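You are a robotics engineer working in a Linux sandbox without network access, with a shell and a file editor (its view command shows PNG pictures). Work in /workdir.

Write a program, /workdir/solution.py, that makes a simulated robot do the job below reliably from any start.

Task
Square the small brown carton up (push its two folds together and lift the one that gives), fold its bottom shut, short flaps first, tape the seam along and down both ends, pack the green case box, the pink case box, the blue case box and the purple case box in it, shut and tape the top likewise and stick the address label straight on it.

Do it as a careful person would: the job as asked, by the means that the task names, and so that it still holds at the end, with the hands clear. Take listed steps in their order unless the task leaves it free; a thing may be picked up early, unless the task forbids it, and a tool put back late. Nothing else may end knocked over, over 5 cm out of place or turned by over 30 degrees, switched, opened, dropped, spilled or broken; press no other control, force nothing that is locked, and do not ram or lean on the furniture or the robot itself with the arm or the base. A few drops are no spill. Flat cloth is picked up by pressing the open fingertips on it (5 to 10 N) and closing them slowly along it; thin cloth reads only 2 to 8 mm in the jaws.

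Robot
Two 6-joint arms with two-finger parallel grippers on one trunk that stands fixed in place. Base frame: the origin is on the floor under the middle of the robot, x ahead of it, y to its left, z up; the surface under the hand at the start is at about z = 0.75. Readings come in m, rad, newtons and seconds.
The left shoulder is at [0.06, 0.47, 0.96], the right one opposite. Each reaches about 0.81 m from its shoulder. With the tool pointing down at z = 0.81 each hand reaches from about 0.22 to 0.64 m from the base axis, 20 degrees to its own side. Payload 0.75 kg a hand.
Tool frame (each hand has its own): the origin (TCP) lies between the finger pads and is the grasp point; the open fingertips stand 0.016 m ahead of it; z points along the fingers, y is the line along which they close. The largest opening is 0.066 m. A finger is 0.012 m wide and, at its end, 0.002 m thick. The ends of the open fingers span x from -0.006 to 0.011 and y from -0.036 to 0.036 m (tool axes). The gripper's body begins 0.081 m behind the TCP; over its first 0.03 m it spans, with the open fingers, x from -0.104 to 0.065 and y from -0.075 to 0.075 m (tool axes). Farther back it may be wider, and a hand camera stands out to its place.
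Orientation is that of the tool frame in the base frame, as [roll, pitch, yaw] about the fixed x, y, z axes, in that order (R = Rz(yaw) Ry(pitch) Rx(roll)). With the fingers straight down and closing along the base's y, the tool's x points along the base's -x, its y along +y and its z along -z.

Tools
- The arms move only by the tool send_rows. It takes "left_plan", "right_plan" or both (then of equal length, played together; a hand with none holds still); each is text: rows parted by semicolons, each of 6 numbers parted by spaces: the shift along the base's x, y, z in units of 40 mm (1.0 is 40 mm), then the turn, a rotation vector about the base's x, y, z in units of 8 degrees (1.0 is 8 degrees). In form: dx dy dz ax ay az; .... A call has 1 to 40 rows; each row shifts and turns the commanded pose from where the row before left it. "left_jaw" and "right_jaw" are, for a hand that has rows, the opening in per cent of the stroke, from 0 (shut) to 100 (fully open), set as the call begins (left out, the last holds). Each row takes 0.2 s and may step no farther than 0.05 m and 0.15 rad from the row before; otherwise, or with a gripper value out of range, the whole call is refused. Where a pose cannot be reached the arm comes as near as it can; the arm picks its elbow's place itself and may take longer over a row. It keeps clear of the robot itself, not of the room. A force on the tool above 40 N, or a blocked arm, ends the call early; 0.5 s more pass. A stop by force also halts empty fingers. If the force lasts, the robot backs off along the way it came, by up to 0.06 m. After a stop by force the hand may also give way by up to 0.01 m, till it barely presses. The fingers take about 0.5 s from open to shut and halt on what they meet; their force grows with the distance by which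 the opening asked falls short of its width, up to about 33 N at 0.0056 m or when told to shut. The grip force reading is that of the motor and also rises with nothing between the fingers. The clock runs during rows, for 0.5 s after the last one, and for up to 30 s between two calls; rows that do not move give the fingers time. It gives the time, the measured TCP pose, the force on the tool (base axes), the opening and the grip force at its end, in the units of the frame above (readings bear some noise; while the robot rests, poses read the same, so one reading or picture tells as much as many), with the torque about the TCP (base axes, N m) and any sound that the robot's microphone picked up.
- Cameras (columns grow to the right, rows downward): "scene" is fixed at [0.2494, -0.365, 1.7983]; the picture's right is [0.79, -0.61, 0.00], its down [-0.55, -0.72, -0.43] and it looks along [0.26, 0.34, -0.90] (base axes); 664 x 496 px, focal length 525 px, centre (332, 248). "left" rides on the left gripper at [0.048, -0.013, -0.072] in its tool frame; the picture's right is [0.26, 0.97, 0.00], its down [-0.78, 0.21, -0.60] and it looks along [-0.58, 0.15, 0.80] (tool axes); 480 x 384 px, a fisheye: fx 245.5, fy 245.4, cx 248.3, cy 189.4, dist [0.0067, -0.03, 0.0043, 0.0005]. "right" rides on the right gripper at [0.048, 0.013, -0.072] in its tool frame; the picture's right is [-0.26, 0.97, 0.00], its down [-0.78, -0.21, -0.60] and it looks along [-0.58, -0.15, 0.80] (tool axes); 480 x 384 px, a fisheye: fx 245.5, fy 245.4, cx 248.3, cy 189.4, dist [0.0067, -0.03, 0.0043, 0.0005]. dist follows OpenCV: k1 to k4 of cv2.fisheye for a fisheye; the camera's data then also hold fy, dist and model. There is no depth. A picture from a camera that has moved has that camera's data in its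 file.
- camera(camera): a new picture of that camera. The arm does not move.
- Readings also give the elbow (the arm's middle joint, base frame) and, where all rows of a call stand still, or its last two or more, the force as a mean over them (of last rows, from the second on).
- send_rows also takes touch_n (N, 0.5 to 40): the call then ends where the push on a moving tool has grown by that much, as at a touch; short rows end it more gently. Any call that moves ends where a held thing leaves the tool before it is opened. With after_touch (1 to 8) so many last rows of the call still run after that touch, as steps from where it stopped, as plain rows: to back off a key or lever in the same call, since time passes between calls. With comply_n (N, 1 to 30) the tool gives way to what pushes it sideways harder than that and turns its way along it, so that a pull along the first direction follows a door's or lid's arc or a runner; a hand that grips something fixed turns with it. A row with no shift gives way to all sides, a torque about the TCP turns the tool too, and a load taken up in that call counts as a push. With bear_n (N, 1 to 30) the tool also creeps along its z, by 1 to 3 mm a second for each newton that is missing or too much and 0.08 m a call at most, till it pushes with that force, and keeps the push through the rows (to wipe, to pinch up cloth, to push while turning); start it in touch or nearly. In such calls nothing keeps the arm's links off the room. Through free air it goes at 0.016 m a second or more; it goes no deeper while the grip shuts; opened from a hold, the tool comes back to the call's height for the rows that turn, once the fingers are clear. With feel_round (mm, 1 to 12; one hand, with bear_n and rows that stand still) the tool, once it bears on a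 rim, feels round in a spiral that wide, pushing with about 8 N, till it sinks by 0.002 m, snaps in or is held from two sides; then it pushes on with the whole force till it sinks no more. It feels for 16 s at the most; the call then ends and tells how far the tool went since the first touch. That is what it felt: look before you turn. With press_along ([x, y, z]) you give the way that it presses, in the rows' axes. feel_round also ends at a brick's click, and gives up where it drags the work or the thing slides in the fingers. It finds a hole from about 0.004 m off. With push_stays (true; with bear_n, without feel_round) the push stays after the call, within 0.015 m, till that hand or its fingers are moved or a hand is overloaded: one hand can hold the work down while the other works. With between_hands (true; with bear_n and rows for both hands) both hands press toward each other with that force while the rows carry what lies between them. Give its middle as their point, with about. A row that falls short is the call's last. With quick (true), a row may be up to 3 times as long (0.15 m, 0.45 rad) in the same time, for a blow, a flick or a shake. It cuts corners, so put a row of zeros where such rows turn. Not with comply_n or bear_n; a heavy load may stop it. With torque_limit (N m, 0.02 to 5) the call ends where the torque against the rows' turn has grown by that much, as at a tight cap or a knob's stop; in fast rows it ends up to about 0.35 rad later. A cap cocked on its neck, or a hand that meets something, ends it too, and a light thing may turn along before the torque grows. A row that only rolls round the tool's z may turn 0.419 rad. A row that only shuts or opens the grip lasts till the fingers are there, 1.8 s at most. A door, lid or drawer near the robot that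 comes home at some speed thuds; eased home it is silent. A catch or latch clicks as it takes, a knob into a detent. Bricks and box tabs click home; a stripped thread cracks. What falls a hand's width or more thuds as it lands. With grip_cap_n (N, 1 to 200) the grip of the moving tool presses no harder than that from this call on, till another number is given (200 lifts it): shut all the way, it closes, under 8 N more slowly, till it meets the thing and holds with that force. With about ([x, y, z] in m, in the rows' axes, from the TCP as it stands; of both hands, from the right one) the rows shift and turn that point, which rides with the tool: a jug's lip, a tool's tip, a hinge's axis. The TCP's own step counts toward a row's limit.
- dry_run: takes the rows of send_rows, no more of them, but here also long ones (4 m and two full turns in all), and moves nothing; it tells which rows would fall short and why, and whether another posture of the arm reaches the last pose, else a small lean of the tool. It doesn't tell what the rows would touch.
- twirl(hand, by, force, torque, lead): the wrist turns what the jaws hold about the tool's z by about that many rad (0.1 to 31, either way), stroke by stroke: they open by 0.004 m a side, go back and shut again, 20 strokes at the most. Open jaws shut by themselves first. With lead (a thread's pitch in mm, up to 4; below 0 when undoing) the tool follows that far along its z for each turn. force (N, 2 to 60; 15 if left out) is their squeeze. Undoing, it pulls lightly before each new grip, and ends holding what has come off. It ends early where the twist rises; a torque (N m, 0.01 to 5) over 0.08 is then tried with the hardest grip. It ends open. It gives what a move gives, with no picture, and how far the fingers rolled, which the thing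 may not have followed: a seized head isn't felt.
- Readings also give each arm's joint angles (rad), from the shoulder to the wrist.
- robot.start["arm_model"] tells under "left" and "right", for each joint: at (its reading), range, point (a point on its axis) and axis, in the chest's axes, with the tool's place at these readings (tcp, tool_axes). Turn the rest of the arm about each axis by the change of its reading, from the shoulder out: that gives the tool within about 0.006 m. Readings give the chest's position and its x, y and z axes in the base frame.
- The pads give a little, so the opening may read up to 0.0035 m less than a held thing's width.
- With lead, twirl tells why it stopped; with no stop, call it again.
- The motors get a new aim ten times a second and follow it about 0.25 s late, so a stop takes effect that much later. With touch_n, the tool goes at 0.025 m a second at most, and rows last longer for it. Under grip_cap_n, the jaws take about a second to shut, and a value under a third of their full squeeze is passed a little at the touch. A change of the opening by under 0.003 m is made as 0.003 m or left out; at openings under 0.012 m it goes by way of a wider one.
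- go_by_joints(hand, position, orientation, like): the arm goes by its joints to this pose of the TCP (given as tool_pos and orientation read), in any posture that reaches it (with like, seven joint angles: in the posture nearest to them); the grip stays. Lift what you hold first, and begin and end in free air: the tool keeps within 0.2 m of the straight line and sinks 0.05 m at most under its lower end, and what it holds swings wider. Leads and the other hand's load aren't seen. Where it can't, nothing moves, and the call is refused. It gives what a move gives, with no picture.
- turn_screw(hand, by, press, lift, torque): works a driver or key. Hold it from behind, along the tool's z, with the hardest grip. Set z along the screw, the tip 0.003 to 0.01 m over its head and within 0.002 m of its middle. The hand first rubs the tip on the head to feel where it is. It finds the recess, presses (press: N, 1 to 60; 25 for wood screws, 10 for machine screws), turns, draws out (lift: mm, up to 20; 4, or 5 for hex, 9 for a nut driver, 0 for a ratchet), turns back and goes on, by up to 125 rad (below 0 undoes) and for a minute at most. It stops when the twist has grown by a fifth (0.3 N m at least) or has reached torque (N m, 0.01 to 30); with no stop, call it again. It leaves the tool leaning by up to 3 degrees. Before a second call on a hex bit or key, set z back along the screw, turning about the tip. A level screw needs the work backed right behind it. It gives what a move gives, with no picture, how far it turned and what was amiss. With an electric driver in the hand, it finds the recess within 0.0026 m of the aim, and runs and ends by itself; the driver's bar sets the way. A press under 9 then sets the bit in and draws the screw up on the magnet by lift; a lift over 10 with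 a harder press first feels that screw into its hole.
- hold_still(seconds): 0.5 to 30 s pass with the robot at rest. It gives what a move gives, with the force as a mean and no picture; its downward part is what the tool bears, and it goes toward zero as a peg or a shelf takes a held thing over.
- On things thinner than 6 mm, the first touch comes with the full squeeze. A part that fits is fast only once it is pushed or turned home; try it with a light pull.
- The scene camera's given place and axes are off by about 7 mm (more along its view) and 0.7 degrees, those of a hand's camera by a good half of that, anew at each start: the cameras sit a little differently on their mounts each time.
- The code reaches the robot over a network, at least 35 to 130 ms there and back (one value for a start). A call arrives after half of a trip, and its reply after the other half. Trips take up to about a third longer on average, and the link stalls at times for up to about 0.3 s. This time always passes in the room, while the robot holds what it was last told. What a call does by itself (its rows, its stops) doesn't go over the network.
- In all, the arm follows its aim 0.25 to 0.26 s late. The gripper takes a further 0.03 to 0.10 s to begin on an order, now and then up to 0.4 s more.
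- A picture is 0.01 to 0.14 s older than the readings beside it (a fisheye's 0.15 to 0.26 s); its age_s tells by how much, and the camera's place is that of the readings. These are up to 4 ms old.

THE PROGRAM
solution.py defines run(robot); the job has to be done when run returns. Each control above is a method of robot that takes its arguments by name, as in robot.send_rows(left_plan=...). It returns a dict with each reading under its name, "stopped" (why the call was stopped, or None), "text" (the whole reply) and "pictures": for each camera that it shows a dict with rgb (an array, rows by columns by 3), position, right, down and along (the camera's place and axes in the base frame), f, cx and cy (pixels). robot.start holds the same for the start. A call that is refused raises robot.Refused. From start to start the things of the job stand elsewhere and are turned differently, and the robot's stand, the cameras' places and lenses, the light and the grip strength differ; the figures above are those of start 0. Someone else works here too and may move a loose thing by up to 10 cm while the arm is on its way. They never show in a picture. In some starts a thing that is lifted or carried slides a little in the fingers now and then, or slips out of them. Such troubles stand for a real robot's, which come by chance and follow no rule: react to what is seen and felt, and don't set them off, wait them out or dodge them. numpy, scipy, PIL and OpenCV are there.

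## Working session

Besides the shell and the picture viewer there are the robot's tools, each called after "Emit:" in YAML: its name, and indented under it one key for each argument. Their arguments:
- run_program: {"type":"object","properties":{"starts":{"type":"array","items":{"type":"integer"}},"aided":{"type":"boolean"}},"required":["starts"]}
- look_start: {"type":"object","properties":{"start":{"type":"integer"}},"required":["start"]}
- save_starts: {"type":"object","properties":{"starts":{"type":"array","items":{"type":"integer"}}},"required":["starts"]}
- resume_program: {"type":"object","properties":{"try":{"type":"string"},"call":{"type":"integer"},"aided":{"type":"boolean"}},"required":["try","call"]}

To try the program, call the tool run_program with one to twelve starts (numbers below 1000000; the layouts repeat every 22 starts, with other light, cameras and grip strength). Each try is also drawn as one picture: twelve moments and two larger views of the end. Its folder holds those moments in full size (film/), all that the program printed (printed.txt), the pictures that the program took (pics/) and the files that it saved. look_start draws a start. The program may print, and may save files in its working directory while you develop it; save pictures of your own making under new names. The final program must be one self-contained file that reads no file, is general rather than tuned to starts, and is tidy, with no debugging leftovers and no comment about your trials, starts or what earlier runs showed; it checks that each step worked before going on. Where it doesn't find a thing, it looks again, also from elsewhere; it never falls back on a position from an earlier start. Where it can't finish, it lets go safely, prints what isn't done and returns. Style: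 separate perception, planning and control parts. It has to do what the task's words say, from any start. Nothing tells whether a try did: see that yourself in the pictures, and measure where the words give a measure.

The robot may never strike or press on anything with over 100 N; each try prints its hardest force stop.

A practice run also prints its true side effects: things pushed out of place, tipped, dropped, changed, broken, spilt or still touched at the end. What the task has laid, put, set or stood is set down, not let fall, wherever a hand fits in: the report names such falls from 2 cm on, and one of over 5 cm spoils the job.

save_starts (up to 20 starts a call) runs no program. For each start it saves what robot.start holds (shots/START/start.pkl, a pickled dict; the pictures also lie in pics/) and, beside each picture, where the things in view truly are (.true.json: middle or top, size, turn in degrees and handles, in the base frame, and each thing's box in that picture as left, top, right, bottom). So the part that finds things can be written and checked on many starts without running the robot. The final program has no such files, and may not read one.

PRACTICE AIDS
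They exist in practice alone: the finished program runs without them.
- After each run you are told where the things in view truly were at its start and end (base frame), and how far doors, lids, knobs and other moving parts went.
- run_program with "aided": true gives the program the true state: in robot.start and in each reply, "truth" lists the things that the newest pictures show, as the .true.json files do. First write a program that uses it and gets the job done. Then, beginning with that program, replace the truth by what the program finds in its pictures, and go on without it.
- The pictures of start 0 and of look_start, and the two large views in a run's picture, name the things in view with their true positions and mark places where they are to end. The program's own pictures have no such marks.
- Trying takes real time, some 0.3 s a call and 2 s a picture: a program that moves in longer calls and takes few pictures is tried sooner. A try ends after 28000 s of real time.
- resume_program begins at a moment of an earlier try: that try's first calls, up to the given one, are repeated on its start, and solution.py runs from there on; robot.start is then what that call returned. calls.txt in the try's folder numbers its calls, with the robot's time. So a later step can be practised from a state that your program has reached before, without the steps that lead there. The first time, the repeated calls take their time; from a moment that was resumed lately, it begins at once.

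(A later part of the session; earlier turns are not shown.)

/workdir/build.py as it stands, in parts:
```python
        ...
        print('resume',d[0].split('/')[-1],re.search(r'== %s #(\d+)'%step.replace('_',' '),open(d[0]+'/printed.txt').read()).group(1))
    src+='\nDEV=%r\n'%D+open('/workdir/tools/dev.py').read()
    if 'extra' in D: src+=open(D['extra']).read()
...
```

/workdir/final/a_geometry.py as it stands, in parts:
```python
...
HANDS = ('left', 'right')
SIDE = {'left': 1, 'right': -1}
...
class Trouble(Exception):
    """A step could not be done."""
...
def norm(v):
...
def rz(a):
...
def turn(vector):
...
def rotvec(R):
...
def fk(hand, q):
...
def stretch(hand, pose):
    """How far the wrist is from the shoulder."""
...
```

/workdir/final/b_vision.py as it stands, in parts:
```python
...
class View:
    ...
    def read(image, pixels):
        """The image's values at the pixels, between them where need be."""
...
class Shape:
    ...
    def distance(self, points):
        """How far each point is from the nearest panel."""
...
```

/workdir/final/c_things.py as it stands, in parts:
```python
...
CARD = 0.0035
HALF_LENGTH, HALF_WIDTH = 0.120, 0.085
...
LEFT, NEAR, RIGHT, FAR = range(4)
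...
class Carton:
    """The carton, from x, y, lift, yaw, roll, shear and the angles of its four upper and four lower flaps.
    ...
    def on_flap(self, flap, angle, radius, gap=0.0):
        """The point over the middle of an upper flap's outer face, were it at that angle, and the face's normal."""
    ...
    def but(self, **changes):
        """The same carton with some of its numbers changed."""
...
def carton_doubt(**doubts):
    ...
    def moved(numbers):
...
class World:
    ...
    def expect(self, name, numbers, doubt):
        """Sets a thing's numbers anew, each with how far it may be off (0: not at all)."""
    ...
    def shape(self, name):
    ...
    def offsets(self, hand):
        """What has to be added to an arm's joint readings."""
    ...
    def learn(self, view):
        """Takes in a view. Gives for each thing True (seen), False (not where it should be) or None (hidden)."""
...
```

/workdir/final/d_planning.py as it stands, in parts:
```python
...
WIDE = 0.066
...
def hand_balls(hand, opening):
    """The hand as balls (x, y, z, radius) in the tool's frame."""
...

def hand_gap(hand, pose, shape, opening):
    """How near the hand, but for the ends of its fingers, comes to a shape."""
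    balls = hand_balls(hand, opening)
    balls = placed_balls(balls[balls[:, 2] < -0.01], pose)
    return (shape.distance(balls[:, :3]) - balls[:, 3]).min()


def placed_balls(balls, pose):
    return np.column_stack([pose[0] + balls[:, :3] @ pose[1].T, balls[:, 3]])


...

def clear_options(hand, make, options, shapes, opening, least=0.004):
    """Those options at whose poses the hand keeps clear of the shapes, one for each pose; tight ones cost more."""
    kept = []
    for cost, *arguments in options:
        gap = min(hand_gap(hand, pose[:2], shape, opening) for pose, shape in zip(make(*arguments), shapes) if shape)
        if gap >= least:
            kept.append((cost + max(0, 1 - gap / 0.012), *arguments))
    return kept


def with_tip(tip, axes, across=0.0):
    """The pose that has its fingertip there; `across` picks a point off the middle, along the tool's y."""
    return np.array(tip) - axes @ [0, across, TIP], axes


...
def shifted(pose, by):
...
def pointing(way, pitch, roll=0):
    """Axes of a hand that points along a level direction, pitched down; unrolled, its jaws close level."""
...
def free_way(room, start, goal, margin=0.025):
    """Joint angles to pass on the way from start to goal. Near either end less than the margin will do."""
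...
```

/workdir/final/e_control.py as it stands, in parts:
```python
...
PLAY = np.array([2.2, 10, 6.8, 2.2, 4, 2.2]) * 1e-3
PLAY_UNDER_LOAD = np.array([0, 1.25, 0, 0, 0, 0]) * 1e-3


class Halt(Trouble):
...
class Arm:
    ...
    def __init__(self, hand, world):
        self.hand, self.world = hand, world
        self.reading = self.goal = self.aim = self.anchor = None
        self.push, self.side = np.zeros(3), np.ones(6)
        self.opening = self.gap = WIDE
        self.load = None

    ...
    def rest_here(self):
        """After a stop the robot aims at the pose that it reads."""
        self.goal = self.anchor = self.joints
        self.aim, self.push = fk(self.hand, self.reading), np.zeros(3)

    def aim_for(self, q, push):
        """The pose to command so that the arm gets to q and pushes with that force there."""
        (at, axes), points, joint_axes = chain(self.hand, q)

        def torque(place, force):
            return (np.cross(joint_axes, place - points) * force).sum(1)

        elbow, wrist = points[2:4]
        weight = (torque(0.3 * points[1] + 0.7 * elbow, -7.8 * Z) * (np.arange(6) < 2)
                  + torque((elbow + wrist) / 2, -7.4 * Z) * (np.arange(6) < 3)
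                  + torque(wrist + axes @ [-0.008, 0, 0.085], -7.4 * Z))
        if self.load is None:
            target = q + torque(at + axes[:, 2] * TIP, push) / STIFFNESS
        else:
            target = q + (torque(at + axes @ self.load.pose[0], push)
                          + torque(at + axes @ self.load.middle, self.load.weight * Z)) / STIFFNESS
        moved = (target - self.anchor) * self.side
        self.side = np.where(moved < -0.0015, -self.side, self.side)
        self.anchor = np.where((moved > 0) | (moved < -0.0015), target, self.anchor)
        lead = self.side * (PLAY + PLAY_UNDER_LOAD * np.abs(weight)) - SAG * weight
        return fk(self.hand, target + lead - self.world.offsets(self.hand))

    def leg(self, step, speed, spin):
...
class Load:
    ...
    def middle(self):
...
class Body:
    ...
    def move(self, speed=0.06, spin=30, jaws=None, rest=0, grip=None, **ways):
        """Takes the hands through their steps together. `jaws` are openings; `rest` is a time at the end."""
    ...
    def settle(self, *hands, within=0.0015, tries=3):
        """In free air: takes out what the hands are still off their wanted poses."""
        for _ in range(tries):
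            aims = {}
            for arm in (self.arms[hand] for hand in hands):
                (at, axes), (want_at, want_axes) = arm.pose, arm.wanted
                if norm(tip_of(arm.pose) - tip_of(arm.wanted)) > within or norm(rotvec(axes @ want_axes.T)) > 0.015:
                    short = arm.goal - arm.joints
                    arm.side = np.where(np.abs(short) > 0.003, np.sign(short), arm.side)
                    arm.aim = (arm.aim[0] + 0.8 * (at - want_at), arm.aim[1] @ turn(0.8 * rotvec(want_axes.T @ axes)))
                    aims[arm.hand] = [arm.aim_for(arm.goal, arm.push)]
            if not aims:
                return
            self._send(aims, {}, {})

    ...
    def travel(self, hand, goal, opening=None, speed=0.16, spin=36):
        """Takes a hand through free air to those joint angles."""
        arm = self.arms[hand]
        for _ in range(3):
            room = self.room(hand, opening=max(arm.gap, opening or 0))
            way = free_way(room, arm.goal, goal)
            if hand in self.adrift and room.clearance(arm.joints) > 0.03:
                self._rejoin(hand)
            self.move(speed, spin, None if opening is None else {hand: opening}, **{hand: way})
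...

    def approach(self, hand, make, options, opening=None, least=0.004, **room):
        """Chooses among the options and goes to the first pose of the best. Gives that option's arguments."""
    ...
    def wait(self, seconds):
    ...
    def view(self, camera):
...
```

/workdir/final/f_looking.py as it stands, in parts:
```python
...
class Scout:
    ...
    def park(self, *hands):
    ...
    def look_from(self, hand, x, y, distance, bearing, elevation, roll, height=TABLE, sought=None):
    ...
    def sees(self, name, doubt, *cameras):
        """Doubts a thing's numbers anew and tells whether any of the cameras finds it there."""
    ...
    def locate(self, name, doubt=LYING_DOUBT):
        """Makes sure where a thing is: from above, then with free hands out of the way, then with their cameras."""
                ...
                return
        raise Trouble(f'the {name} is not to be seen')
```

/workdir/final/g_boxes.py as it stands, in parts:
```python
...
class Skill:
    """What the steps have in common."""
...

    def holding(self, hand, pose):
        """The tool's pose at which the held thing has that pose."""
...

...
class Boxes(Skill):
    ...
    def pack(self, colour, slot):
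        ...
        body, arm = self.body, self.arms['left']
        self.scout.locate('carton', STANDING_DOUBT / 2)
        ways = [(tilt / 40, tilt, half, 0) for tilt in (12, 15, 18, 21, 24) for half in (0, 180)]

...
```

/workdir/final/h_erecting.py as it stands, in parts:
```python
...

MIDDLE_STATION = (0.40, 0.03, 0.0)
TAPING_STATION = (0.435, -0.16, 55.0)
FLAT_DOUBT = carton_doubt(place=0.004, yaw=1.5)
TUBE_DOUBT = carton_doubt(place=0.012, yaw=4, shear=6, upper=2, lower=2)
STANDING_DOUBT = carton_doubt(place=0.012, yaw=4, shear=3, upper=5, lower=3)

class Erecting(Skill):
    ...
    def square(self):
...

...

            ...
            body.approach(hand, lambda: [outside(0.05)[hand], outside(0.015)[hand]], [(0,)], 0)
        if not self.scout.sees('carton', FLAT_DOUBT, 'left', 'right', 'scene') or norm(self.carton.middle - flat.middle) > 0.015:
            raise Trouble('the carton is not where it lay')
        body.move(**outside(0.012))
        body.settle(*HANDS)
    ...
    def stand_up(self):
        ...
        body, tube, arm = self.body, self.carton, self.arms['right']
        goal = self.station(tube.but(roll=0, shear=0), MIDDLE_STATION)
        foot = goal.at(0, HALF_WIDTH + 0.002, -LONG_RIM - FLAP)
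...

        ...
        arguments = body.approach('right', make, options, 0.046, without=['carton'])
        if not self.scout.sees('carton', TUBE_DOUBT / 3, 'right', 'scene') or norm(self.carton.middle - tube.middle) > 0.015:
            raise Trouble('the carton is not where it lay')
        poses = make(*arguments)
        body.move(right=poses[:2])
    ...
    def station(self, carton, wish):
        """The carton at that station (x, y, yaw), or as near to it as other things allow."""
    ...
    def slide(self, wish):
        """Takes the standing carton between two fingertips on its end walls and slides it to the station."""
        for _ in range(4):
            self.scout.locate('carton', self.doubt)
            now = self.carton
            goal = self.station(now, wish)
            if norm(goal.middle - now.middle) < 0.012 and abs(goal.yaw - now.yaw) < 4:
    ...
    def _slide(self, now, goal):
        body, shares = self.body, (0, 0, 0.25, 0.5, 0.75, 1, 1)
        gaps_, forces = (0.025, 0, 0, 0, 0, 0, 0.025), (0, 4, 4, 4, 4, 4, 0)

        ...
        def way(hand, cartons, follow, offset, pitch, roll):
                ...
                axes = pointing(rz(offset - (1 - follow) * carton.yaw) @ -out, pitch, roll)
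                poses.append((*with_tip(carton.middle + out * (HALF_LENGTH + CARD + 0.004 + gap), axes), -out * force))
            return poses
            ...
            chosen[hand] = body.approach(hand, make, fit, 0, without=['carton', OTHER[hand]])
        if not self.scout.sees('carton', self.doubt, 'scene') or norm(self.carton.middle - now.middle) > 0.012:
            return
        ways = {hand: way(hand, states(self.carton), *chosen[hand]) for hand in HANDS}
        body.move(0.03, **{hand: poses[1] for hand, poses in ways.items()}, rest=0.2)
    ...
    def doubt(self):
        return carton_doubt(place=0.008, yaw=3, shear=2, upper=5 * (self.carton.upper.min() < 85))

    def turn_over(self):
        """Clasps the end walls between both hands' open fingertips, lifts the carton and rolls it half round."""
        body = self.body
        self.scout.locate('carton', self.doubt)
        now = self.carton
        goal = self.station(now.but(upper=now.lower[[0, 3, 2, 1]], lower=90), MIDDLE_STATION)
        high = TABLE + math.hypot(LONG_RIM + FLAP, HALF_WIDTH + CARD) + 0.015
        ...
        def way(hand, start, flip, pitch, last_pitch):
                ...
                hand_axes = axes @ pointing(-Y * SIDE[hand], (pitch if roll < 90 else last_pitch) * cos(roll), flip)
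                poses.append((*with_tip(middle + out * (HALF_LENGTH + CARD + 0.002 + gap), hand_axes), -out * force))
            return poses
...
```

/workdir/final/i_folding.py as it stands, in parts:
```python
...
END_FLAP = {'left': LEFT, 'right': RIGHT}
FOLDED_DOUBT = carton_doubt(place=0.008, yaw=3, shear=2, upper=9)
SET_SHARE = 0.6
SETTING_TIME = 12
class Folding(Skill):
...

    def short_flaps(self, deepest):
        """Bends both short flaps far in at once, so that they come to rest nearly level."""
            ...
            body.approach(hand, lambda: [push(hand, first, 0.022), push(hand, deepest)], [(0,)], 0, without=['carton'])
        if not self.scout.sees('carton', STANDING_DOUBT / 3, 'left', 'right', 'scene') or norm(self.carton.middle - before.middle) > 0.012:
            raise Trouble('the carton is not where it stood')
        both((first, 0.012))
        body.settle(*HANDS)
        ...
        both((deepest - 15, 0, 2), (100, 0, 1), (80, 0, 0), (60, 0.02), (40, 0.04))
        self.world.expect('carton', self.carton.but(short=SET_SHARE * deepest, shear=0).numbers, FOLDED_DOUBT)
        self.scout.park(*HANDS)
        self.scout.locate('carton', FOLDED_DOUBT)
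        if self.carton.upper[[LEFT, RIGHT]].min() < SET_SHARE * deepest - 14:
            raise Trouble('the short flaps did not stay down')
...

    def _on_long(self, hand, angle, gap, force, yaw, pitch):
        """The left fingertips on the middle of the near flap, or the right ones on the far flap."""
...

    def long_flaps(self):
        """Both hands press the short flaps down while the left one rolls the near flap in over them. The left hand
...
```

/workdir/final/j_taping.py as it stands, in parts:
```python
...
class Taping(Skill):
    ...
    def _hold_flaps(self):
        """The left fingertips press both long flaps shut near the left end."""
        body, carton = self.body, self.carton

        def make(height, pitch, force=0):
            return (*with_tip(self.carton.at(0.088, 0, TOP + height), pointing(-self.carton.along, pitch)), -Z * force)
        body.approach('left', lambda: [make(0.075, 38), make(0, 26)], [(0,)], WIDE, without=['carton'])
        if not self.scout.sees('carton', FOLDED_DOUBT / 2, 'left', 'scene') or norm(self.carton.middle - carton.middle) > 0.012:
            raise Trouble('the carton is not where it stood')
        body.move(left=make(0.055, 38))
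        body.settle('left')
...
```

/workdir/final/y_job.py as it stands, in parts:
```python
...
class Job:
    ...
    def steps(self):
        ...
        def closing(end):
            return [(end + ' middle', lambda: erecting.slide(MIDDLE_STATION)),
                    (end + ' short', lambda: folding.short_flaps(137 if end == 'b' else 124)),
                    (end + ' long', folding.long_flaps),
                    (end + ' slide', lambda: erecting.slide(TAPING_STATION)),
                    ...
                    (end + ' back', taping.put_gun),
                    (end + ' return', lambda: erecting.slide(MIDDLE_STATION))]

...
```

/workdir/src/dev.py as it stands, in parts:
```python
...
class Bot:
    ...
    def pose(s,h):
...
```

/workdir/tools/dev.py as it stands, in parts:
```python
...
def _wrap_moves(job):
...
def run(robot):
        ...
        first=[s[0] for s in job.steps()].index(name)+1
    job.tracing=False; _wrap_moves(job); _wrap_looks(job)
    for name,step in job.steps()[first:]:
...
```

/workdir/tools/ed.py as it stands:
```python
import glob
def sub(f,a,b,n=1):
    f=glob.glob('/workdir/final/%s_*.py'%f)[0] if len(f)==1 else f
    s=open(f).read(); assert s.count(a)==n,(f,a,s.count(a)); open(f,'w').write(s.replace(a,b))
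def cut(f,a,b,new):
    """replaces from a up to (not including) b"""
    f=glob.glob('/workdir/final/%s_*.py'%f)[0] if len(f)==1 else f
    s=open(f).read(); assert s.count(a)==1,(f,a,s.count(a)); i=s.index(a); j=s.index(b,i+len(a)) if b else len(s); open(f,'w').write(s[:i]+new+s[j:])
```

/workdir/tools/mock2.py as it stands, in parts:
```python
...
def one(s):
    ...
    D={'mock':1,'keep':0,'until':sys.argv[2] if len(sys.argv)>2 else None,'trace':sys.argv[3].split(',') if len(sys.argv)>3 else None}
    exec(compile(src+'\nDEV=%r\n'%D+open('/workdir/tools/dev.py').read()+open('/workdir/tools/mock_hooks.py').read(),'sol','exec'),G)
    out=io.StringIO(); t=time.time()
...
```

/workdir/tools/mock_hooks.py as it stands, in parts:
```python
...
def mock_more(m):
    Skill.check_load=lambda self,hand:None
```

```bash
cd /workdir; cat > /tmp/e.py <<'E'
from ed import *
cut('i',"    def long_flaps(self):",None,'''    def bend_near_flap(self):
        """Both hands press the short flaps down while the left one rolls the near flap in over them."""
        body, fork, thumb, before = self.body, self._fork, self._thumb, self.carton
        rolls = (35, 48, 60, 75, 90, 102)
        body.approach('right', lambda: [thumb(0.05), thumb(-0.008)], [(0,)], 0, without=['carton'])
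        body.approach('left', lambda: [fork(-0.02, 0.06, 15), fork(0.028, 0, 25), *[fork(0.028, 0, roll) for roll in rolls],
                                       fork(-0.045, 0.02, 75)], [(0,)], WIDE, without=['carton'])
        self.confirm(before, FOLDED_DOUBT / 3, 'left', 'right', 'scene')
        body.move(left=[fork(-0.01, 0.05, 15), fork(0.022, 0.035, 15)], right=[thumb(0.04), thumb(0.035)])
        body.settle(*HANDS)
        body.move(0.04, left=[fork(0.028, 0.006, 20), fork(0.028, -0.004, 25, force=15)], right=[thumb(0.006), thumb(-0.007, 12)])
        body.move(0.05, 20, left=[fork(0.028, -0.004, roll, force=15) for roll in rolls])
        for opening in (0.057, 0.048, 0.040):
            body.move(jaws={'left': opening}, left=fork(0.028, -0.004, rolls[-1], opening, 15), grip=200, rest=0.4)
        body.wait(8)
        body.move(right=thumb(-0.007, 16), left=fork(0.028, -0.002, 98, 0.040, 2))
        body.move(jaws={'left': WIDE}, left=fork(0.028, 0.005, 90), rest=0.4)
        body.move(left=[fork(0, 0.008, 82), fork(-0.045, 0.02, 75)])
        body.move(0.04, right=[thumb(-0.002), thumb(0.03, 0, 0.01), thumb(0.05, 0, -0.03)])
        self.world.expect('carton', self.carton.but(upper=[87, 39, 87, self.carton.upper[FAR]]).numbers, FOLDED_DOUBT)
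        self.scout.park(*HANDS)
        self.scout.locate('carton', FOLDED_DOUBT)
        if self.carton.upper[NEAR] < 26:
            raise Trouble('the near flap did not bend')

    def long_flaps(self):
        """Shuts both long flaps at once, the left hand the near one and the right hand the far one."""
        body, before, flaps = self.body, self.carton, {'left': NEAR, 'right': FAR}

        def way(hand, steps, yaw, pitch):
            poses, carton = [], self.carton
            for angle, gap, force in steps:
                angle = max(angle, carton.upper[flaps[hand]])
                tip, normal = carton.on_flap(flaps[hand], angle, 0.056, 0.004 + gap)
                axes = pointing(rz(yaw) @ carton.along * -SIDE[hand], pitch)
                poses.append((*with_tip(tip + carton.along * 0.006 * SIDE[hand], axes), -normal * force))
            return poses

        def both(*steps):
            body.move(0.04, **{hand: way(hand, steps, *chosen[hand]) for hand in HANDS})

        options = [(abs(yaw - 20) / 30 + abs(pitch - 42) / 30, yaw, pitch) for yaw in (0, 10, 20, 30) for pitch in (25, 33, 42, 50)]
        chosen = {hand: body.approach(hand, functools.partial(way, hand, [(-20, 0.035, 0), (45, 0, 0), (90, 0, 0)]), options, 0,
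                                      without=['carton']) for hand in HANDS}
        self.confirm(before, FOLDED_DOUBT / 3, 'left', 'right', 'scene')
        both((-20, 0.018, 0))
        body.settle(*HANDS)
        both((-20, 0, 0), *[(angle, 0, 4.5) for angle in range(10, 91, 10)], (90, 0, 8))
        body.wait(SETTING_TIME)
        both((90, 0, 5), (78, 0, 3), (66, 0, 1.5), (54, 0.002, 0), (48, 0.025, 0))
        self.world.expect('carton', self.carton.but(short=88, long=SET_SHARE * 90).numbers, FOLDED_DOUBT)
        self.scout.park(*HANDS)
        self.scout.locate('carton', FOLDED_DOUBT)
        if self.carton.upper[[NEAR, FAR]].min() < 44:
            raise Trouble('the long flaps did not stay down')


''')
cut('i',"    def _on_long(","    def bend_near","")
sub('i','''        if not self.scout.sees('carton', STANDING_DOUBT / 3, 'left', 'right', 'scene') or norm(self.carton.middle - before.middle) > 0.012:
            raise Trouble('the carton is not where it stood')
''','''        self.confirm(before, STANDING_DOUBT / 3, 'left', 'right', 'scene')
''')
sub('h','''        if not self.scout.sees('carton', FLAT_DOUBT, 'left', 'right', 'scene') or norm(self.carton.middle - flat.middle) > 0.015:
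            raise Trouble('the carton is not where it lay')
''','''        self.confirm(flat, FLAT_DOUBT, 'left', 'right', 'scene')
''')
sub('h','''        if not self.scout.sees('carton', TUBE_DOUBT / 3, 'right', 'scene') or norm(self.carton.middle - tube.middle) > 0.015:
            raise Trouble('the carton is not where it lay')
''','''        self.confirm(tube, TUBE_DOUBT / 3, 'right', 'scene')
''')
sub('h','''        if not self.scout.sees('carton', self.doubt, 'scene') or norm(self.carton.middle - now.middle) > 0.012:
            raise Trouble('the carton is not where it stood')
''','''        self.confirm(now, self.doubt, 'scene')
''')
sub('h','''        if not self.scout.sees('carton', self.doubt, 'scene') or norm(self.carton.middle - now.middle) > 0.012:
            return
''','''        self.confirm(now, self.doubt, 'scene')
''')
sub('j','''        if not self.scout.sees('carton', FOLDED_DOUBT / 2, 'left', 'scene') or norm(self.carton.middle - carton.middle) > 0.012:
            raise Trouble('the carton is not where it stood')
''','''        self.confirm(carton, FOLDED_DOUBT / 2, 'left', 'scene')
''')
sub('g','''    def holding(self''','''    def confirm(self, carton, doubt, *cameras):
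        """With the hands near it: makes sure that the carton is still there, and takes up its place more closely."""
        if not self.scout.sees('carton', doubt, *cameras) or norm(self.carton.middle - carton.middle) > 0.014:
            raise Trouble('the carton is not where it was')

    def holding(self''')
sub('y',"                    (end + ' long',","                    (end + ' fork', folding.bend_near_flap),\n                    (end + ' long',")
E
PYTHONPATH=tools python3 /tmp/e.py; python3 tools/mock2.py 1; ./build.py from=059:b_short until=b_gun trace=b\ long,b\ slide,b\ gun
```

```text
 1 (23s) t1007 n323 _slide:1719 l q5 0.0; park:1234 l q5 0.0; _hold_side:1971 l q5 0.1; _roll:1986 r reach 10.0; put_gun:2011 r reach 12.4; turn_over:1754 l q5 0.0; turn_over:1754 r q5 0.1; park:1234 r q5 0.1; pack:1519 l reach 7.5; pack:1527 l green -2.6; pack:1528 l green -7.2; pack:1532 l green -1.5; pick:1392 l reach 12.2; pack:1523 l reach 6.8; pack:1528 l blue -0.4; pack:1532 l blue 1.5; pack:1533 l reach 11.2; short_flaps:1797 l reach 12.1; _roll:1986 r furniture -15.3
resume 059_start1 200
```

Emit:
resume_program:
  try: "059_start1"
  call: 200
  aided: true

```text
start 1: the program ran to its end; ended at 574 s after 79 calls; force stops 0; side effects: none; picture: runs/060_start1/film.png
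truly, at the start (base frame, m): green case box middle [0.346, 0.102, 0.769], turned -41.0 degrees; small brown carton inside top [0.435, -0.085, 0.838], turned -90.0 degrees; pink case box middle [0.376, 0.24, 0.769], turned 170.0 degrees; blue case box middle [0.487, 0.139, 0.769], turned 90.0 degrees; purple case box middle [0.692, -0.273, 0.769], turned -83.0 degrees; address label middle [0.625, 0.16, 0.825], turned -90.0 degrees; small brown carton back bottom flap middle [0.386, -0.255, 0.762], turned to 0.0 degrees (shut 90.0, open 0.0); small brown carton front bottom flap middle [0.386, -0.085, 0.752], turned to 0.0 degrees (shut 90.0, open 0.0); small brown carton back wall middle [0.48, -0.255, 0.762], turned to 178.0 degrees (shut 90.0, open 0.0); small brown carton left bottom flap middle [0.39, -0.05, 0.759], turned to 0.0 degrees (shut 90.0, open 0.0); small brown carton left wall middle [0.48, -0.05, 0.759], turned to 2.0 degrees (shut 90.0, open 0.0); small brown carton back top flap middle [0.574, -0.255, 0.762], turned to 0.0 degrees (shut 90.0, open 0.0); small brown carton front top flap middle [0.574, -0.085, 0.752], turned to 0.0 degrees (shut 90.0, open 0.0); small brown carton left top flap middle [0.57, -0.05, 0.759], turned to 0.0 degrees (shut 90.0, open 0.0); red tape gun middle [0.499, -0.503, 0.779], turned 5.0 degrees; label feeder middle [0.651, 0.16, 0.787], turned -90.0 degrees
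truly, at the end (base frame, m): small brown carton middle [0.337, -0.276, 0.886], turned -36.0 degrees; green case box middle [0.414, 0.566, 0.769], turned 14.0 degrees; small brown carton inside top [0.388, -0.206, 0.931], turned -36.0 degrees; pink case box middle [0.412, 0.434, 0.769], turned 174.0 degrees; blue case box middle [0.534, 0.434, 0.769], turned 176.0 degrees; purple case box middle [0.536, 0.562, 0.769], turned -170.0 degrees; address label middle [0.625, 0.16, 0.825], turned -90.0 degrees; small brown carton front bottom flap middle [0.357, -0.248, 0.963], turned to 52.8 degrees (shut 90.0, open 0.0); small brown carton right bottom flap middle [0.452, -0.252, 0.935], turned to 87.5 degrees (shut 90.0, open 0.0); small brown carton right wall middle [0.487, -0.277, 0.886], turned to 89.9 degrees (shut 90.0, open 0.0); small brown carton left bottom flap middle [0.324, -0.16, 0.935], turned to 87.5 degrees (shut 90.0, open 0.0); small brown carton front top flap middle [0.338, -0.275, 0.793], turned to 1.2 degrees (shut 90.0, open 0.0); small brown carton back bottom flap middle [0.418, -0.163, 0.963], turned to 52.7 degrees (shut 90.0, open 0.0); red tape gun middle [0.499, -0.503, 0.779], turned 5.0 degrees
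truly, parts that move: small brown carton back bottom flap turns from 90 (shut) to 0 (open) degrees: 0 at the start, -3.6 to 89.9 on the way, 52.7 at the end; small brown carton front bottom flap turns from 90 (shut) to 0 (open) degrees: 0 at the start, -1.5 to 90.3 on the way, 52.8 at the end; small brown carton back wall turns from 90 (shut) to 0 (open) degrees: 178 at the start, 45 to 178 on the way, 90.1 at the end; small brown carton left bottom flap turns from 90 (shut) to 0 (open) degrees: 0 at the start, 0 to 135.9 on the way, 87.5 at the end; small brown carton left wall turns from 90 (shut) to 0 (open) degrees: 2 at the start, 2 to 135 on the way, 89.9 at the end; small brown carton back top flap turns from 90 (shut) to 0 (open) degrees: 0 at the start, -0.6 to 1.9 on the way, 0.9 at the end; small brown carton front top flap turns from 90 (shut) to 0 (open) degrees: 0 at the start, 0 to 2.1 on the way, 1.2 at the end; small brown carton left top flap turns from 90 (shut) to 0 (open) degrees: 0 at the start, 0 to 0 on the way, 0 at the end
7 -9]
    tru front [0.306, 0.024, 0.886] yaw 2.0 tilt 90 th [89.2] bot ? ? ? ? top ? ? ? ?
== b fork #223 t411 cpu2
   #226 look left car! gun!
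   #227 look right gre! pur! car! pin!
   #229 both:1862 |L tip 327 33 993 e(1 -1 0) F(1 -1 5) g0.0 |R tip 509 21 998 e(3 -3 11) F(15 9 2) g0.0
   #232 long_flaps:1869s |L tip 328 34 992 e(1 0 0) F(0 -1 4) g0.0 |R tip 510 22 998 e(4 -2 11) F(-9 -15 16) g0.0
   #233 both:1862 |L tip 358 34 942 e(1 0 -2) F(0 1 11) g0.0 |R tip 417 32 943 e(2 8 0) F(5 0 29) g0.0
   #235 both:1862 |L tip 324 33 998 e(2 -2 0) F(7 -8 0) g0.0 |R tip 444 28 972 e(-7 5 -26) F(-10 -8 -1) g0.0
    est [382  44 886] yaw -0.1 roll 0 sh 1.3 up [87 53 88 52]
    tru front [0.29, 0.045, 0.886] yaw 1.0 tilt 90 
== b long #239 t455 cpu2
   #244 _slide:1722 |L tip 382 171 885 e(0 -1 0) F(-7 8 3) g0.0 |R tip 376 -76 861 e(-5 7 -24) F(-7 -9 4) g0.0
   #245 _slide:1723 |L tip 329 -86 886 e(-2 1 1) F(-6 14 2) g0.0 |R tip 535 -228 863 e(-5 5 -23) F(-10 -4 2) g0.0
   #246 _slide:1724 |L tip 311 -73 888 e(1 -1 3) F(3 -11 -4) g0.0 |R tip 552 -240 862 e(-8 8 -23) F(-15 -1 0) g0.0
   #249 look scene car!
   #254 _slide:1722 |L tip 288 -132 887 e(0 -2 1) F(-7 17 2) g0.0 |R tip 489 -277 863 e(-3 6 -22) F(18 -3 -4) g0.0
   #255 _slide:1723 |L tip 330 -89 888 e(0 -2 2) F(-2 -9 -3) g0.0 |R tip 535 -229 862 e(-4 4 -23) F(-10 -6 2) g0.0
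   #256 _slide:1724 |L tip 310 -74 888 e(0 -1 3) F(3 -11 -4) g0.0 |R tip 553 -239 863 e(-7 8 -23) F(-16 0 1) g0.0
   #259 look scene car!
   #264 _slide:1722 |L tip 288 -133 888 e(0 -2 2) F(-8 18 1) g0.0 |R tip 490 -278 862 e(-2 5 -23) F(17 -4 -4) g0.0
   #265 _slide:1723 |L tip 330 -90 891 e(-1 -3 5) F(-2 -8 -4) g0.0 |R tip 536 -229 863 e(-3 5 -22) F(-9 -6 1) g0.0
   #266 _slide:1724 |L tip 312 -74 889 e(2 -1 4) F(3 -10 -4) g0.0 |R tip 554 -239 864 e(-6 8 -22) F(-14 -1 1) g0.0
   #269 look scene car!
   #274 _slide:1722 |L tip 288 -133 888 e(0 -1 3) F(-6 17 1) g0.0 |R tip 491 -276 864 e(-3 7 -22) F(14 -2 -4) g0.0
   #275 _slide:1723 |L tip 331 -89 889 e(1 -2 4) F(-2 -10 -2) g0.0 |R tip 536 -229 863 e(-4 5 -22) F(-9 -5 1) g0.0
   #276 _slide:1724 |L tip 310 -75 889 e(0 -2 3) F(4 -12 -4) g0.0 |R tip 554 -240 862 e(-6 8 -23) F(-16 -1 2) g0.0
FAILED b slide #278 Trouble('the carton does not stay where it is put') slide:1696 < <lambda>:2048 < do:2066
   #278 
    est [ 435 -160  886] yaw 55.0 roll 0 sh -0.2 up [87 52 84 52]
    tru front [0.337, -0.276, 0.886] yaw 54.0 tilt 90 
   box err gr 9 -3 -0 | pi 8 -3 -0 | bl 7 -4 -1 | pu 9 -3 -1
```

```bash
cd /workdir; head -3 runs/060_start1/printed.txt; python3 tools/lk.py 060 2 1 222 226 227 249
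```

```text
    est [387  23 886] yaw -0.2 roll 0 sh 0.1 up [85 46 87 -9]
    tru front [0.306, 0.024, 0.886] yaw 2.0 tilt 90 th [89.2] bot ? ? ? ? top ? ? ? ?
== b fork #223 t411 cpu2
```

View /workdir/view/a.png

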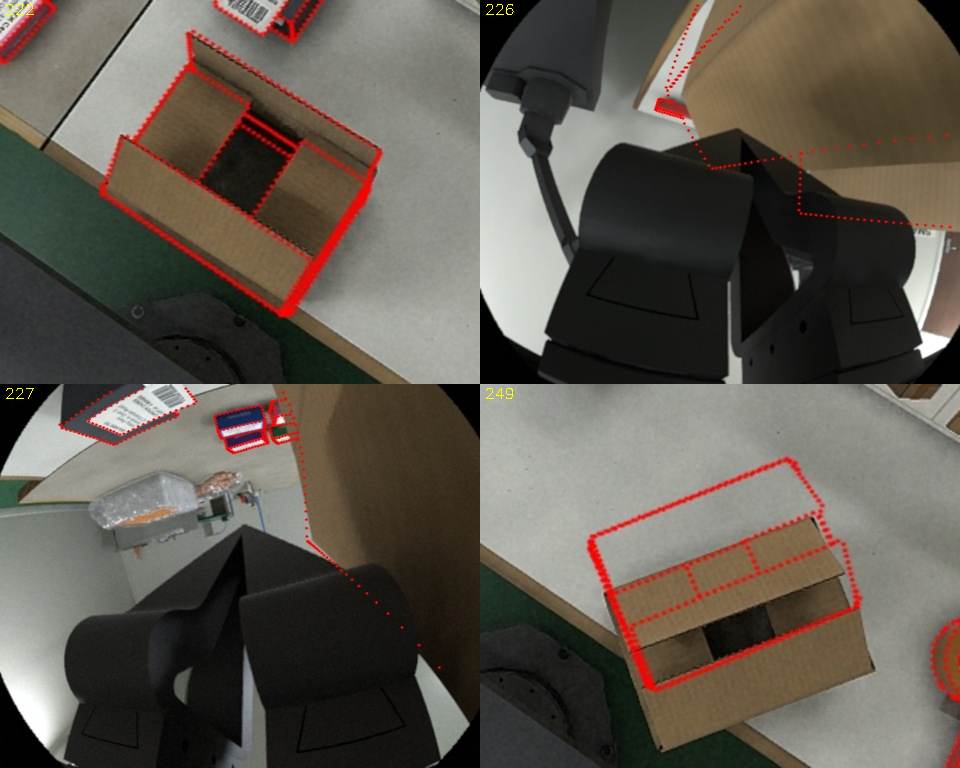

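```bash
cd /workdir; cat > /tmp/e.py <<'E'
from ed import *
# trim
sub('e',"        self.push, self.side = np.zeros(3), np.ones(6)\n","        self.push, self.side, self.trim = np.zeros(3), np.ones(6), np.zeros(6)\n")
sub('e',"        self.aim, self.push = fk(self.hand, self.reading), np.zeros(3)\n","        self.aim, self.push, self.trim = fk(self.hand, self.reading), np.zeros(3), np.zeros(6)\n")
sub('e',"        return fk(self.hand, target + lead - self.world.offsets(self.hand))\n","        at, axes = fk(self.hand, target + lead - self.world.offsets(self.hand))\n        return at + self.trim[:3], turn(self.trim[3:]) @ axes\n")
sub('e',"                    arm.aim = (arm.aim[0] + 0.8 * (at - want_at), arm.aim[1] @ turn(0.8 * rotvec(want_axes.T @ axes)))\n",
"                    arm.trim = np.clip(arm.trim + 0.8 * np.r_[want_at - at, rotvec(want_axes @ axes.T)], -MOST_TRIM, MOST_TRIM)\n")
sub('e',"PLAY_UNDER_LOAD = np.array([0, 1.25, 0, 0, 0, 0]) * 1e-3\n","PLAY_UNDER_LOAD = np.array([0, 1.25, 0, 0, 0, 0]) * 1e-3\nMOST_TRIM = np.array([0.01] * 3 + [0.07] * 3)\n")
sub('e',"            way = free_way(room, arm.goal, goal)\n","            way, arm.trim = free_way(room, arm.goal, goal), np.zeros(6)\n")
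# hand gap
cut('d',"def hand_gap","def placed_balls",'''def hand_gap(hand, pose, shape, opening, behind=0.01):
    """How near the hand, from so far behind its grasp point on, comes to a shape."""
    balls = hand_balls(hand, opening)
    balls = placed_balls(balls[balls[:, 2] < -behind], pose)
    return (shape.distance(balls[:, :3]) - balls[:, 3]).min()


''')
cut('d',"def clear_options","def with_tip",'''def clear_options(hand, make, options, shapes, opening, least=0.004, behind=0.01):
    """Those options at whose poses the hand keeps clear of the shapes, one for each pose; tight ones cost more."""
    kept = []
    for cost, *arguments in options:
        gap = min(hand_gap(hand, pose[:2], shape, opening, behind) for pose, shape in zip(make(*arguments), shapes))
        if gap >= least:
            kept.append((cost + max(0, 1 - (gap - least) / 0.01), *arguments))
    return kept


''')
# examine
sub('f','''        raise Trouble(f'the {name} is not to be seen')
''','''        raise Trouble(f'the {name} is not to be seen')

    def examine(self, doubt):
        """Finds the carton from above, and then has each free hand look at it from its own side."""
        self.locate('carton', doubt)
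        for hand in HANDS:
            if self.body.arms[hand].load is None:
                x, y, height = Carton(self.world['carton']).middle
                self.look_from(hand, x, y, 0.34, 118 * SIDE[hand], 38, 0, height + 0.03)
''')
sub('g','''    def confirm(self, carton, doubt, *cameras):
        """With the hands near it: makes sure that the carton is still there, and takes up its place more closely."""
        if not self.scout.sees('carton', doubt, *cameras) or norm(self.carton.middle - carton.middle) > 0.014:
            raise Trouble('the carton is not where it was')
''','''    def refine(self, doubt, *cameras):
        """With the hands near it: makes sure that the carton is still there, and takes up its place more closely."""
        before = self.carton
        if not self.scout.sees('carton', doubt, *cameras) or norm(self.carton.middle - before.middle) > 0.014:
            raise Trouble('the carton is not where it was')

    def confirm(self):
        """Makes sure, as far as the arms let it be seen from above, that the carton has not been moved."""
        trial = copy.deepcopy(self.world)
        trial.expect('carton', trial['carton'], carton_doubt(place=0.006, yaw=2))
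        if trial.learn(self.body.view('scene'))['carton'] is False or norm(trial['carton'][:2] - self.carton.middle[:2]) > 0.009:
            raise Trouble('the carton is not where it was')
''')
sub('h',"self.confirm(flat, FLAT_DOUBT,","self.refine(FLAT_DOUBT,")
sub('h',"self.confirm(tube, TUBE_DOUBT / 3,","self.refine(TUBE_DOUBT / 3,")
sub('h',"self.confirm(now, self.doubt, 'scene')","self.confirm()",2)
sub('h',"(0, 4, 4, 4, 4, 4, 0)","(0, 8, 8, 8, 8, 8, 0)")
sub('h',"(HALF_LENGTH + CARD + 0.004 + gap)","(HALF_LENGTH + CARD + 0.002 + gap)")
sub('h',"upper=5 * (self.carton.upper.min() < 85))","upper=2 * (self.carton.upper.min() < 85))")
sub('h',"STANDING_DOUBT = carton_doubt(place=0.012, yaw=4, shear=3, upper=5, lower=3)","STANDING_DOUBT = carton_doubt(place=0.012, yaw=4, shear=3, upper=2, lower=2)")
sub('h',"        self.scout.locate('carton', self.doubt)\n        now = self.carton\n        goal = self.station(now.but(upper","        self.scout.examine(self.doubt)\n        now = self.carton\n        goal = self.station(now.but(upper")
sub('i',"FOLDED_DOUBT = carton_doubt(place=0.008, yaw=3, shear=2, upper=9)","FOLDED_DOUBT = carton_doubt(place=0.008, yaw=3, shear=2, upper=2)")
sub('i',"self.scout.locate('carton', STANDING_DOUBT / 2)","self.scout.examine(STANDING_DOUBT / 2)")
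sub('i',"self.confirm(before, STANDING_DOUBT / 3, 'left', 'right', 'scene')","self.confirm()")
sub('i',"self.confirm(before, FOLDED_DOUBT / 3, 'left', 'right', 'scene')","self.confirm()",2)
sub('i','''        self.world.expect('carton', self.carton.but(short=SET_SHARE * deepest, shear=0).numbers, FOLDED_DOUBT)
        self.scout.park(*HANDS)
        self.scout.locate('carton', FOLDED_DOUBT)
''','''        self._inspect(self.carton.but(short=SET_SHARE * deepest, shear=0), short=6)
''')
sub('i','''        self.world.expect('carton', self.carton.but(upper=[87, 39, 87, self.carton.upper[FAR]]).numbers, FOLDED_DOUBT)
        self.scout.park(*HANDS)
        self.scout.locate('carton', FOLDED_DOUBT)
''','''        self._inspect(self.carton.but(upper=[87, 39, 87, self.carton.upper[FAR]]), upper=[0, 6, 0, 0])
''')
sub('i','''        self.world.expect('carton', self.carton.but(short=88, long=SET_SHARE * 90).numbers, FOLDED_DOUBT)
        self.scout.park(*HANDS)
        self.scout.locate('carton', FOLDED_DOUBT)
''','''        self._inspect(self.carton.but(short=88, long=SET_SHARE * 90), long=3)
''')
sub('i','''    def short_flaps(''','''    def _inspect(self, expected, **more):
        """Takes the hands off and measures how the carton has come out."""
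        self.world.expect('carton', expected.numbers, FOLDED_DOUBT)
        self.scout.park(*HANDS)
        self.scout.examine(FOLDED_DOUBT + carton_doubt(**more))

    def short_flaps(''')
sub('i',"body, fork, thumb, before = self.body, self._fork, self._thumb, self.carton","body, fork, thumb = self.body, self._fork, self._thumb")
sub('i',"def way(hand, steps, yaw, pitch):","def way(hand, steps, yaw, pitch, roll):")
sub('i',"axes = pointing(rz(yaw) @ carton.along * -SIDE[hand], pitch)","axes = pointing(rz(yaw) @ carton.along * -SIDE[hand], pitch, roll)")
sub('i',"angle, 0.056, 0.004 + gap)","angle, 0.060, 0.004 + gap)")
cut('i',"        options = [(abs(yaw - 20) / 30","        self.confirm()",'''        options = [(abs(yaw - 20) / 30 + abs(pitch - 45) / 30 + abs(roll) / 90, yaw, pitch, roll)
                   for yaw in (0, 10, 20, 30) for pitch in (28, 35, 42, 50) for roll in (0, -25, -50)]
        passed, chosen = [(-20, 0.035, 0), (-20, 0, 0), (25, 0, 0), (50, 0, 0), (90, 0, 0)], {}
        shapes = [before.but(long=np.maximum(angle, before.upper[[NEAR, FAR]])).shape for angle, _, _ in passed]
        for hand in HANDS:
            make = functools.partial(way, hand, passed)
            chosen[hand] = body.approach(hand, make, clear_options(hand, make, options, shapes, 0, 0.006, 0.06), 0, without=['carton'])
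''')
sub('j',"self.confirm(carton, FOLDED_DOUBT / 2, 'left', 'scene')","self.confirm()")
sub('j',"        body, carton = self.body, self.carton\n\n        def make(height, pitch, force=0)","        body = self.body\n\n        def make(height, pitch, force=0)")
sub('tools/mock_hooks.py',"    Skill.check_load=lambda self,hand:None","    Skill.check_load=lambda self,hand:None\n    Skill.confirm=lambda self:None")
sub('tools/dev.py',"    job.tracing=False; _wrap_moves(job)","    for a in job.body.arms.values(): a.__dict__.setdefault('trim',np.zeros(6))\n    job.tracing=False; _wrap_moves(job)")
E
PYTHONPATH=tools python3 /tmp/e.py; cat > /tmp/a.py <<'E'
exec(open('/workdir/tools/F.py').read())
c=Carton([.4,.025,0,0,0,0,87,39,87,0,0,0,0,0]); flaps={'left': NEAR, 'right': FAR}
for hand in HANDS:
  for yaw in (0,10,20,30):
   for pitch in (28,35,42,50):
    o=[]
    for roll in (0,25,50,-25,-50):
        g=[];s=[];f=[]
        for a in (0,25,50,90):
            cc=c.but(long=np.maximum(a,c.upper[[1,3]])); tip,n=cc.on_flap(flaps[hand],cc.upper[flaps[hand]],.06,.004); P=with_tip(tip,pointing(rz(yaw)@c.along*-SIDE[hand],pitch,roll))
            g.append(hand_gap(hand,P,cc.shape,0,.06)); f.append(hand_gap(hand,P,cc.shape,0)); s.append(stretch(hand,shifted(P,n*.03*(a==0))))
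        o.append('%3.0f/%3.0f'%(min(g)*1e3,min(f)*1e3))
    if hand=='right' and max(s)<.6 or hand=='left' and yaw==20: print(hand,yaw,pitch,'%.3f'%max(s),*o)
E
python3 /tmp/a.py
```

```text
left 20 28 0.374 -10/-10 -11/-11  -7/ -7 -10/-10 -11/-11
left 20 35 0.392   3/  3   2/  2   4/  4  -2/ -2  -2/ -2
left 20 42 0.415  16/ 10  16/  9  14/ 10   9/  9   7/  7
left 20 50 0.442  31/ 12  30/ 11  23/ 11  22/ 12  20/ 11
right 0 28 0.570 -20/-20 -12/-12 -11/-11 -11/-14 -14/-14
right 0 35 0.584 -19/-19  -4/ -7   1/-10  -7/-14 -10/-10
right 0 42 0.599 -11/-11   4/ -5  10/ -7  -6/-12  -0/ -7
right 10 28 0.599 -10/-12 -21/-21 -11/-12 -13/-13 -17/-17
```

```bash
cd /workdir; cat > /tmp/e.py <<'E'
from ed import *
sub('i',"for roll in (0, -25, -50)]","for roll in (0, 25, 50)]")
sub('h',"MIDDLE_STATION = (0.40, 0.03, 0.0)\n","FOLDING_STATION = (0.40, -0.10, 0.0)\nPACKING_STATION = (0.40, 0.03, 0.0)\n")
sub('h',"shear=0), MIDDLE_STATION)","shear=0), FOLDING_STATION)")
sub('h',"lower=90), MIDDLE_STATION)","lower=90), PACKING_STATION)")
sub('y',"' middle', lambda: erecting.slide(MIDDLE_STATION)","' middle', lambda: erecting.slide(FOLDING_STATION)")
sub('y',"' return', lambda: erecting.slide(MIDDLE_STATION)","' return', lambda: erecting.slide(PACKING_STATION)")
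E
PYTHONPATH=tools python3 /tmp/e.py; python3 tools/mock2.py 1; ./build.py from=059:square until=b_gun trace=b\ long,b\ slide,b\ gun
```

```text
 1 (18s) t1069 n366 _slide:1738 l q5 0.0; park:1236 l q5 0.0; _hold_side:1994 l q5 0.1; _roll:2009 r reach 10.0; put_gun:2034 r reach 12.4; turn_over:1773 l q5 0.0; turn_over:1773 r q5 0.0; park:1236 r q5 0.1; pack:1537 l reach 7.5; pack:1545 l green -2.5; pack:1546 l green -7.2; pack:1550 l green -1.5; pick:1410 l reach 12.2; pack:1541 l reach 6.8; pack:1546 l blue -0.4; pack:1550 l blue 1.5; pack:1551 l reach 11.2; _slide:1738 l reach 12.1; _roll:2009 r furniture -15.3
resume 059_start1 166
```

Emit:
resume_program:
  try: "059_start1"
  call: 166
  aided: true

```text
start 1: the program ran to its end; ended at 385 s after 53 calls; force stops 0; side effects: none; picture: runs/061_start1/film.png
truly, at the start (base frame, m): green case box middle [0.346, 0.102, 0.769], turned -41.0 degrees; small brown carton inside top [0.435, -0.085, 0.838], turned -90.0 degrees; pink case box middle [0.376, 0.24, 0.769], turned 170.0 degrees; blue case box middle [0.487, 0.139, 0.769], turned 90.0 degrees; purple case box middle [0.692, -0.273, 0.769], turned -83.0 degrees; address label middle [0.625, 0.16, 0.825], turned -90.0 degrees; small brown carton back bottom flap middle [0.386, -0.255, 0.762], turned to 0.0 degrees (shut 90.0, open 0.0); small brown carton front bottom flap middle [0.386, -0.085, 0.752], turned to 0.0 degrees (shut 90.0, open 0.0); small brown carton back wall middle [0.48, -0.255, 0.762], turned to 178.0 degrees (shut 90.0, open 0.0); small brown carton left bottom flap middle [0.39, -0.05, 0.759], turned to 0.0 degrees (shut 90.0, open 0.0); small brown carton left wall middle [0.48, -0.05, 0.759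], turned to 2.0 degrees (shut 90.0, open 0.0); small brown carton back top flap middle [0.574, -0.255, 0.762], turned to 0.0 degrees (shut 90.0, open 0.0); small brown carton front top flap middle [0.574, -0.085, 0.752], turned to 0.0 degrees (shut 90.0, open 0.0); small brown carton left top flap middle [0.57, -0.05, 0.759], turned to 0.0 degrees (shut 90.0, open 0.0); red tape gun middle [0.499, -0.503, 0.779], turned 5.0 degrees; label feeder middle [0.651, 0.16, 0.787], turned -90.0 degrees
truly, at the end (base frame, m): small brown carton middle [0.31, -0.088, 0.886], turned -45.0 degrees; green case box middle [0.414, 0.566, 0.769], turned 14.0 degrees; small brown carton inside top [0.371, -0.027, 0.931], turned -45.0 degrees; pink case box middle [0.412, 0.434, 0.769], turned 174.0 degrees; blue case box middle [0.534, 0.434, 0.769], turned 176.0 degrees; purple case box middle [0.536, 0.562, 0.769], turned -170.0 degrees; address label middle [0.625, 0.16, 0.825], turned -90.0 degrees; small brown carton left bottom flap middle [0.309, 0.019, 0.976], turned to 0.5 degrees (shut 90.0, open 0.0); small brown carton right bottom flap middle [0.479, -0.153, 0.976], turned to 1.1 degrees (shut 90.0, open 0.0); small brown carton right wall middle [0.48, -0.154, 0.886], turned to 57.9 degrees (shut 90.0, open 0.0); small brown carton front bottom flap middle [0.31, -0.089, 0.98], turned to -0.8 degrees (shut 90.0, open 0.0); small brown carton left wall middle [0.309, 0.019, 0.886], turned to 57.9 degrees (shut 90.0, open 0.0); small brown carton back bottom flap middle [0.479, -0.047, 0.98], turned to -0.6 degrees (shut 90.0, open 0.0); small brown carton back wall middle [0.478, -0.047, 0.886], turned to 122.1 degrees (shut 90.0, open 0.0); small brown carton right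 top flap middle [0.48, -0.154, 0.797], turned to -0.0 degrees (shut 90.0, open 0.0); small brown carton left top flap middle [0.309, 0.019, 0.797], turned to -0.0 degrees (shut 90.0, open 0.0)
truly, parts that move: small brown carton back bottom flap turns from 90 (shut) to 0 (open) degrees: 0 at the start, -7 to 1.5 on the way, -0.6 at the end; small brown carton front bottom flap turns from 90 (shut) to 0 (open) degrees: 0 at the start, -1 to 0 on the way, -0.8 at the end; small brown carton back wall turns from 90 (shut) to 0 (open) degrees: 178 at the start, 45 to 178 on the way, 122.1 at the end; small brown carton left bottom flap turns from 90 (shut) to 0 (open) degrees: 0 at the start, 0 to 1.4 on the way, 0.5 at the end; small brown carton left wall turns from 90 (shut) to 0 (open) degrees: 2 at the start, 2 to 135 on the way, 57.9 at the end; small brown carton back top flap turns from 90 (shut) to 0 (open) degrees: 0 at the start, -0.4 to 0.9 on the way, -0.4 at the end; small brown carton front top flap turns from 90 (shut) to 0 (open) degrees: 0 at the start, 0 to 1.4 on the way, 0.3 at the end; small brown carton left top flap turns from 90 (shut) to 0 (open) degrees: 0 at the start, 0 to 0 on the way, -0 at the end
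    est [ 396 -101  886] yaw 0.5 roll 0 sh -11.6 up [ 1 -5  0 -2]
    tru front [0.308, -0.083, 0.886] yaw 1.0 tilt 90 th [77.8] bot ? ? -0 ? top ? ? ? ?
== stand #180 t309 cpu2
    est [ 397 -101  886] yaw 0.7 roll 0 sh -12.3 up [ 1 -6  0 -2]
    tru front [0.308, -0.083, 0.886] yaw 1.0 tilt 90 th [77.8] bot ? ? -0 ? top ? ? ? ?
== b middle #182 t309 cpu0
   #203 look scene car!
   #204 look scene car!
   #211 look left gun! car!
   #214 look right pin! gre! pur! blu! car! fee!
    est [ 348 -103  886] yaw 15.3 roll 0 sh -3.6 up [85 -6 83 -3]
    tru [394 -67 886] yaw 45.0 t [-0. -0. -1.] th [57.9] bot 0 -1 1 -1 top -0 0 ? ?
== b short #215 t378 cpu4
FAILED b fork #218 Trouble('the carton is not where it was') confirm:1342 < bend_near_flap:1853 < do:2089
   #218  |L tip 238 6 1004 e(-2 -2 1) F(2 -1 2) g65.9 |R tip 399 -185 985 e(3 0 -1) F(0 0 3) g0.0
    est [ 348 -103  886] yaw 15.3 roll 0 sh -3.6 up [85 -6 83 -3]
    tru [394 -67 887] yaw 44.9 t [ 0.  0. -1.] th [57.9] bot 0 -1 1 -1 top -0 ? -0 ?
   box err gr 9 -2 -0 | pi 8 -3 -0 | bl 7 -3 -1 | pu 8 -3 -0
```

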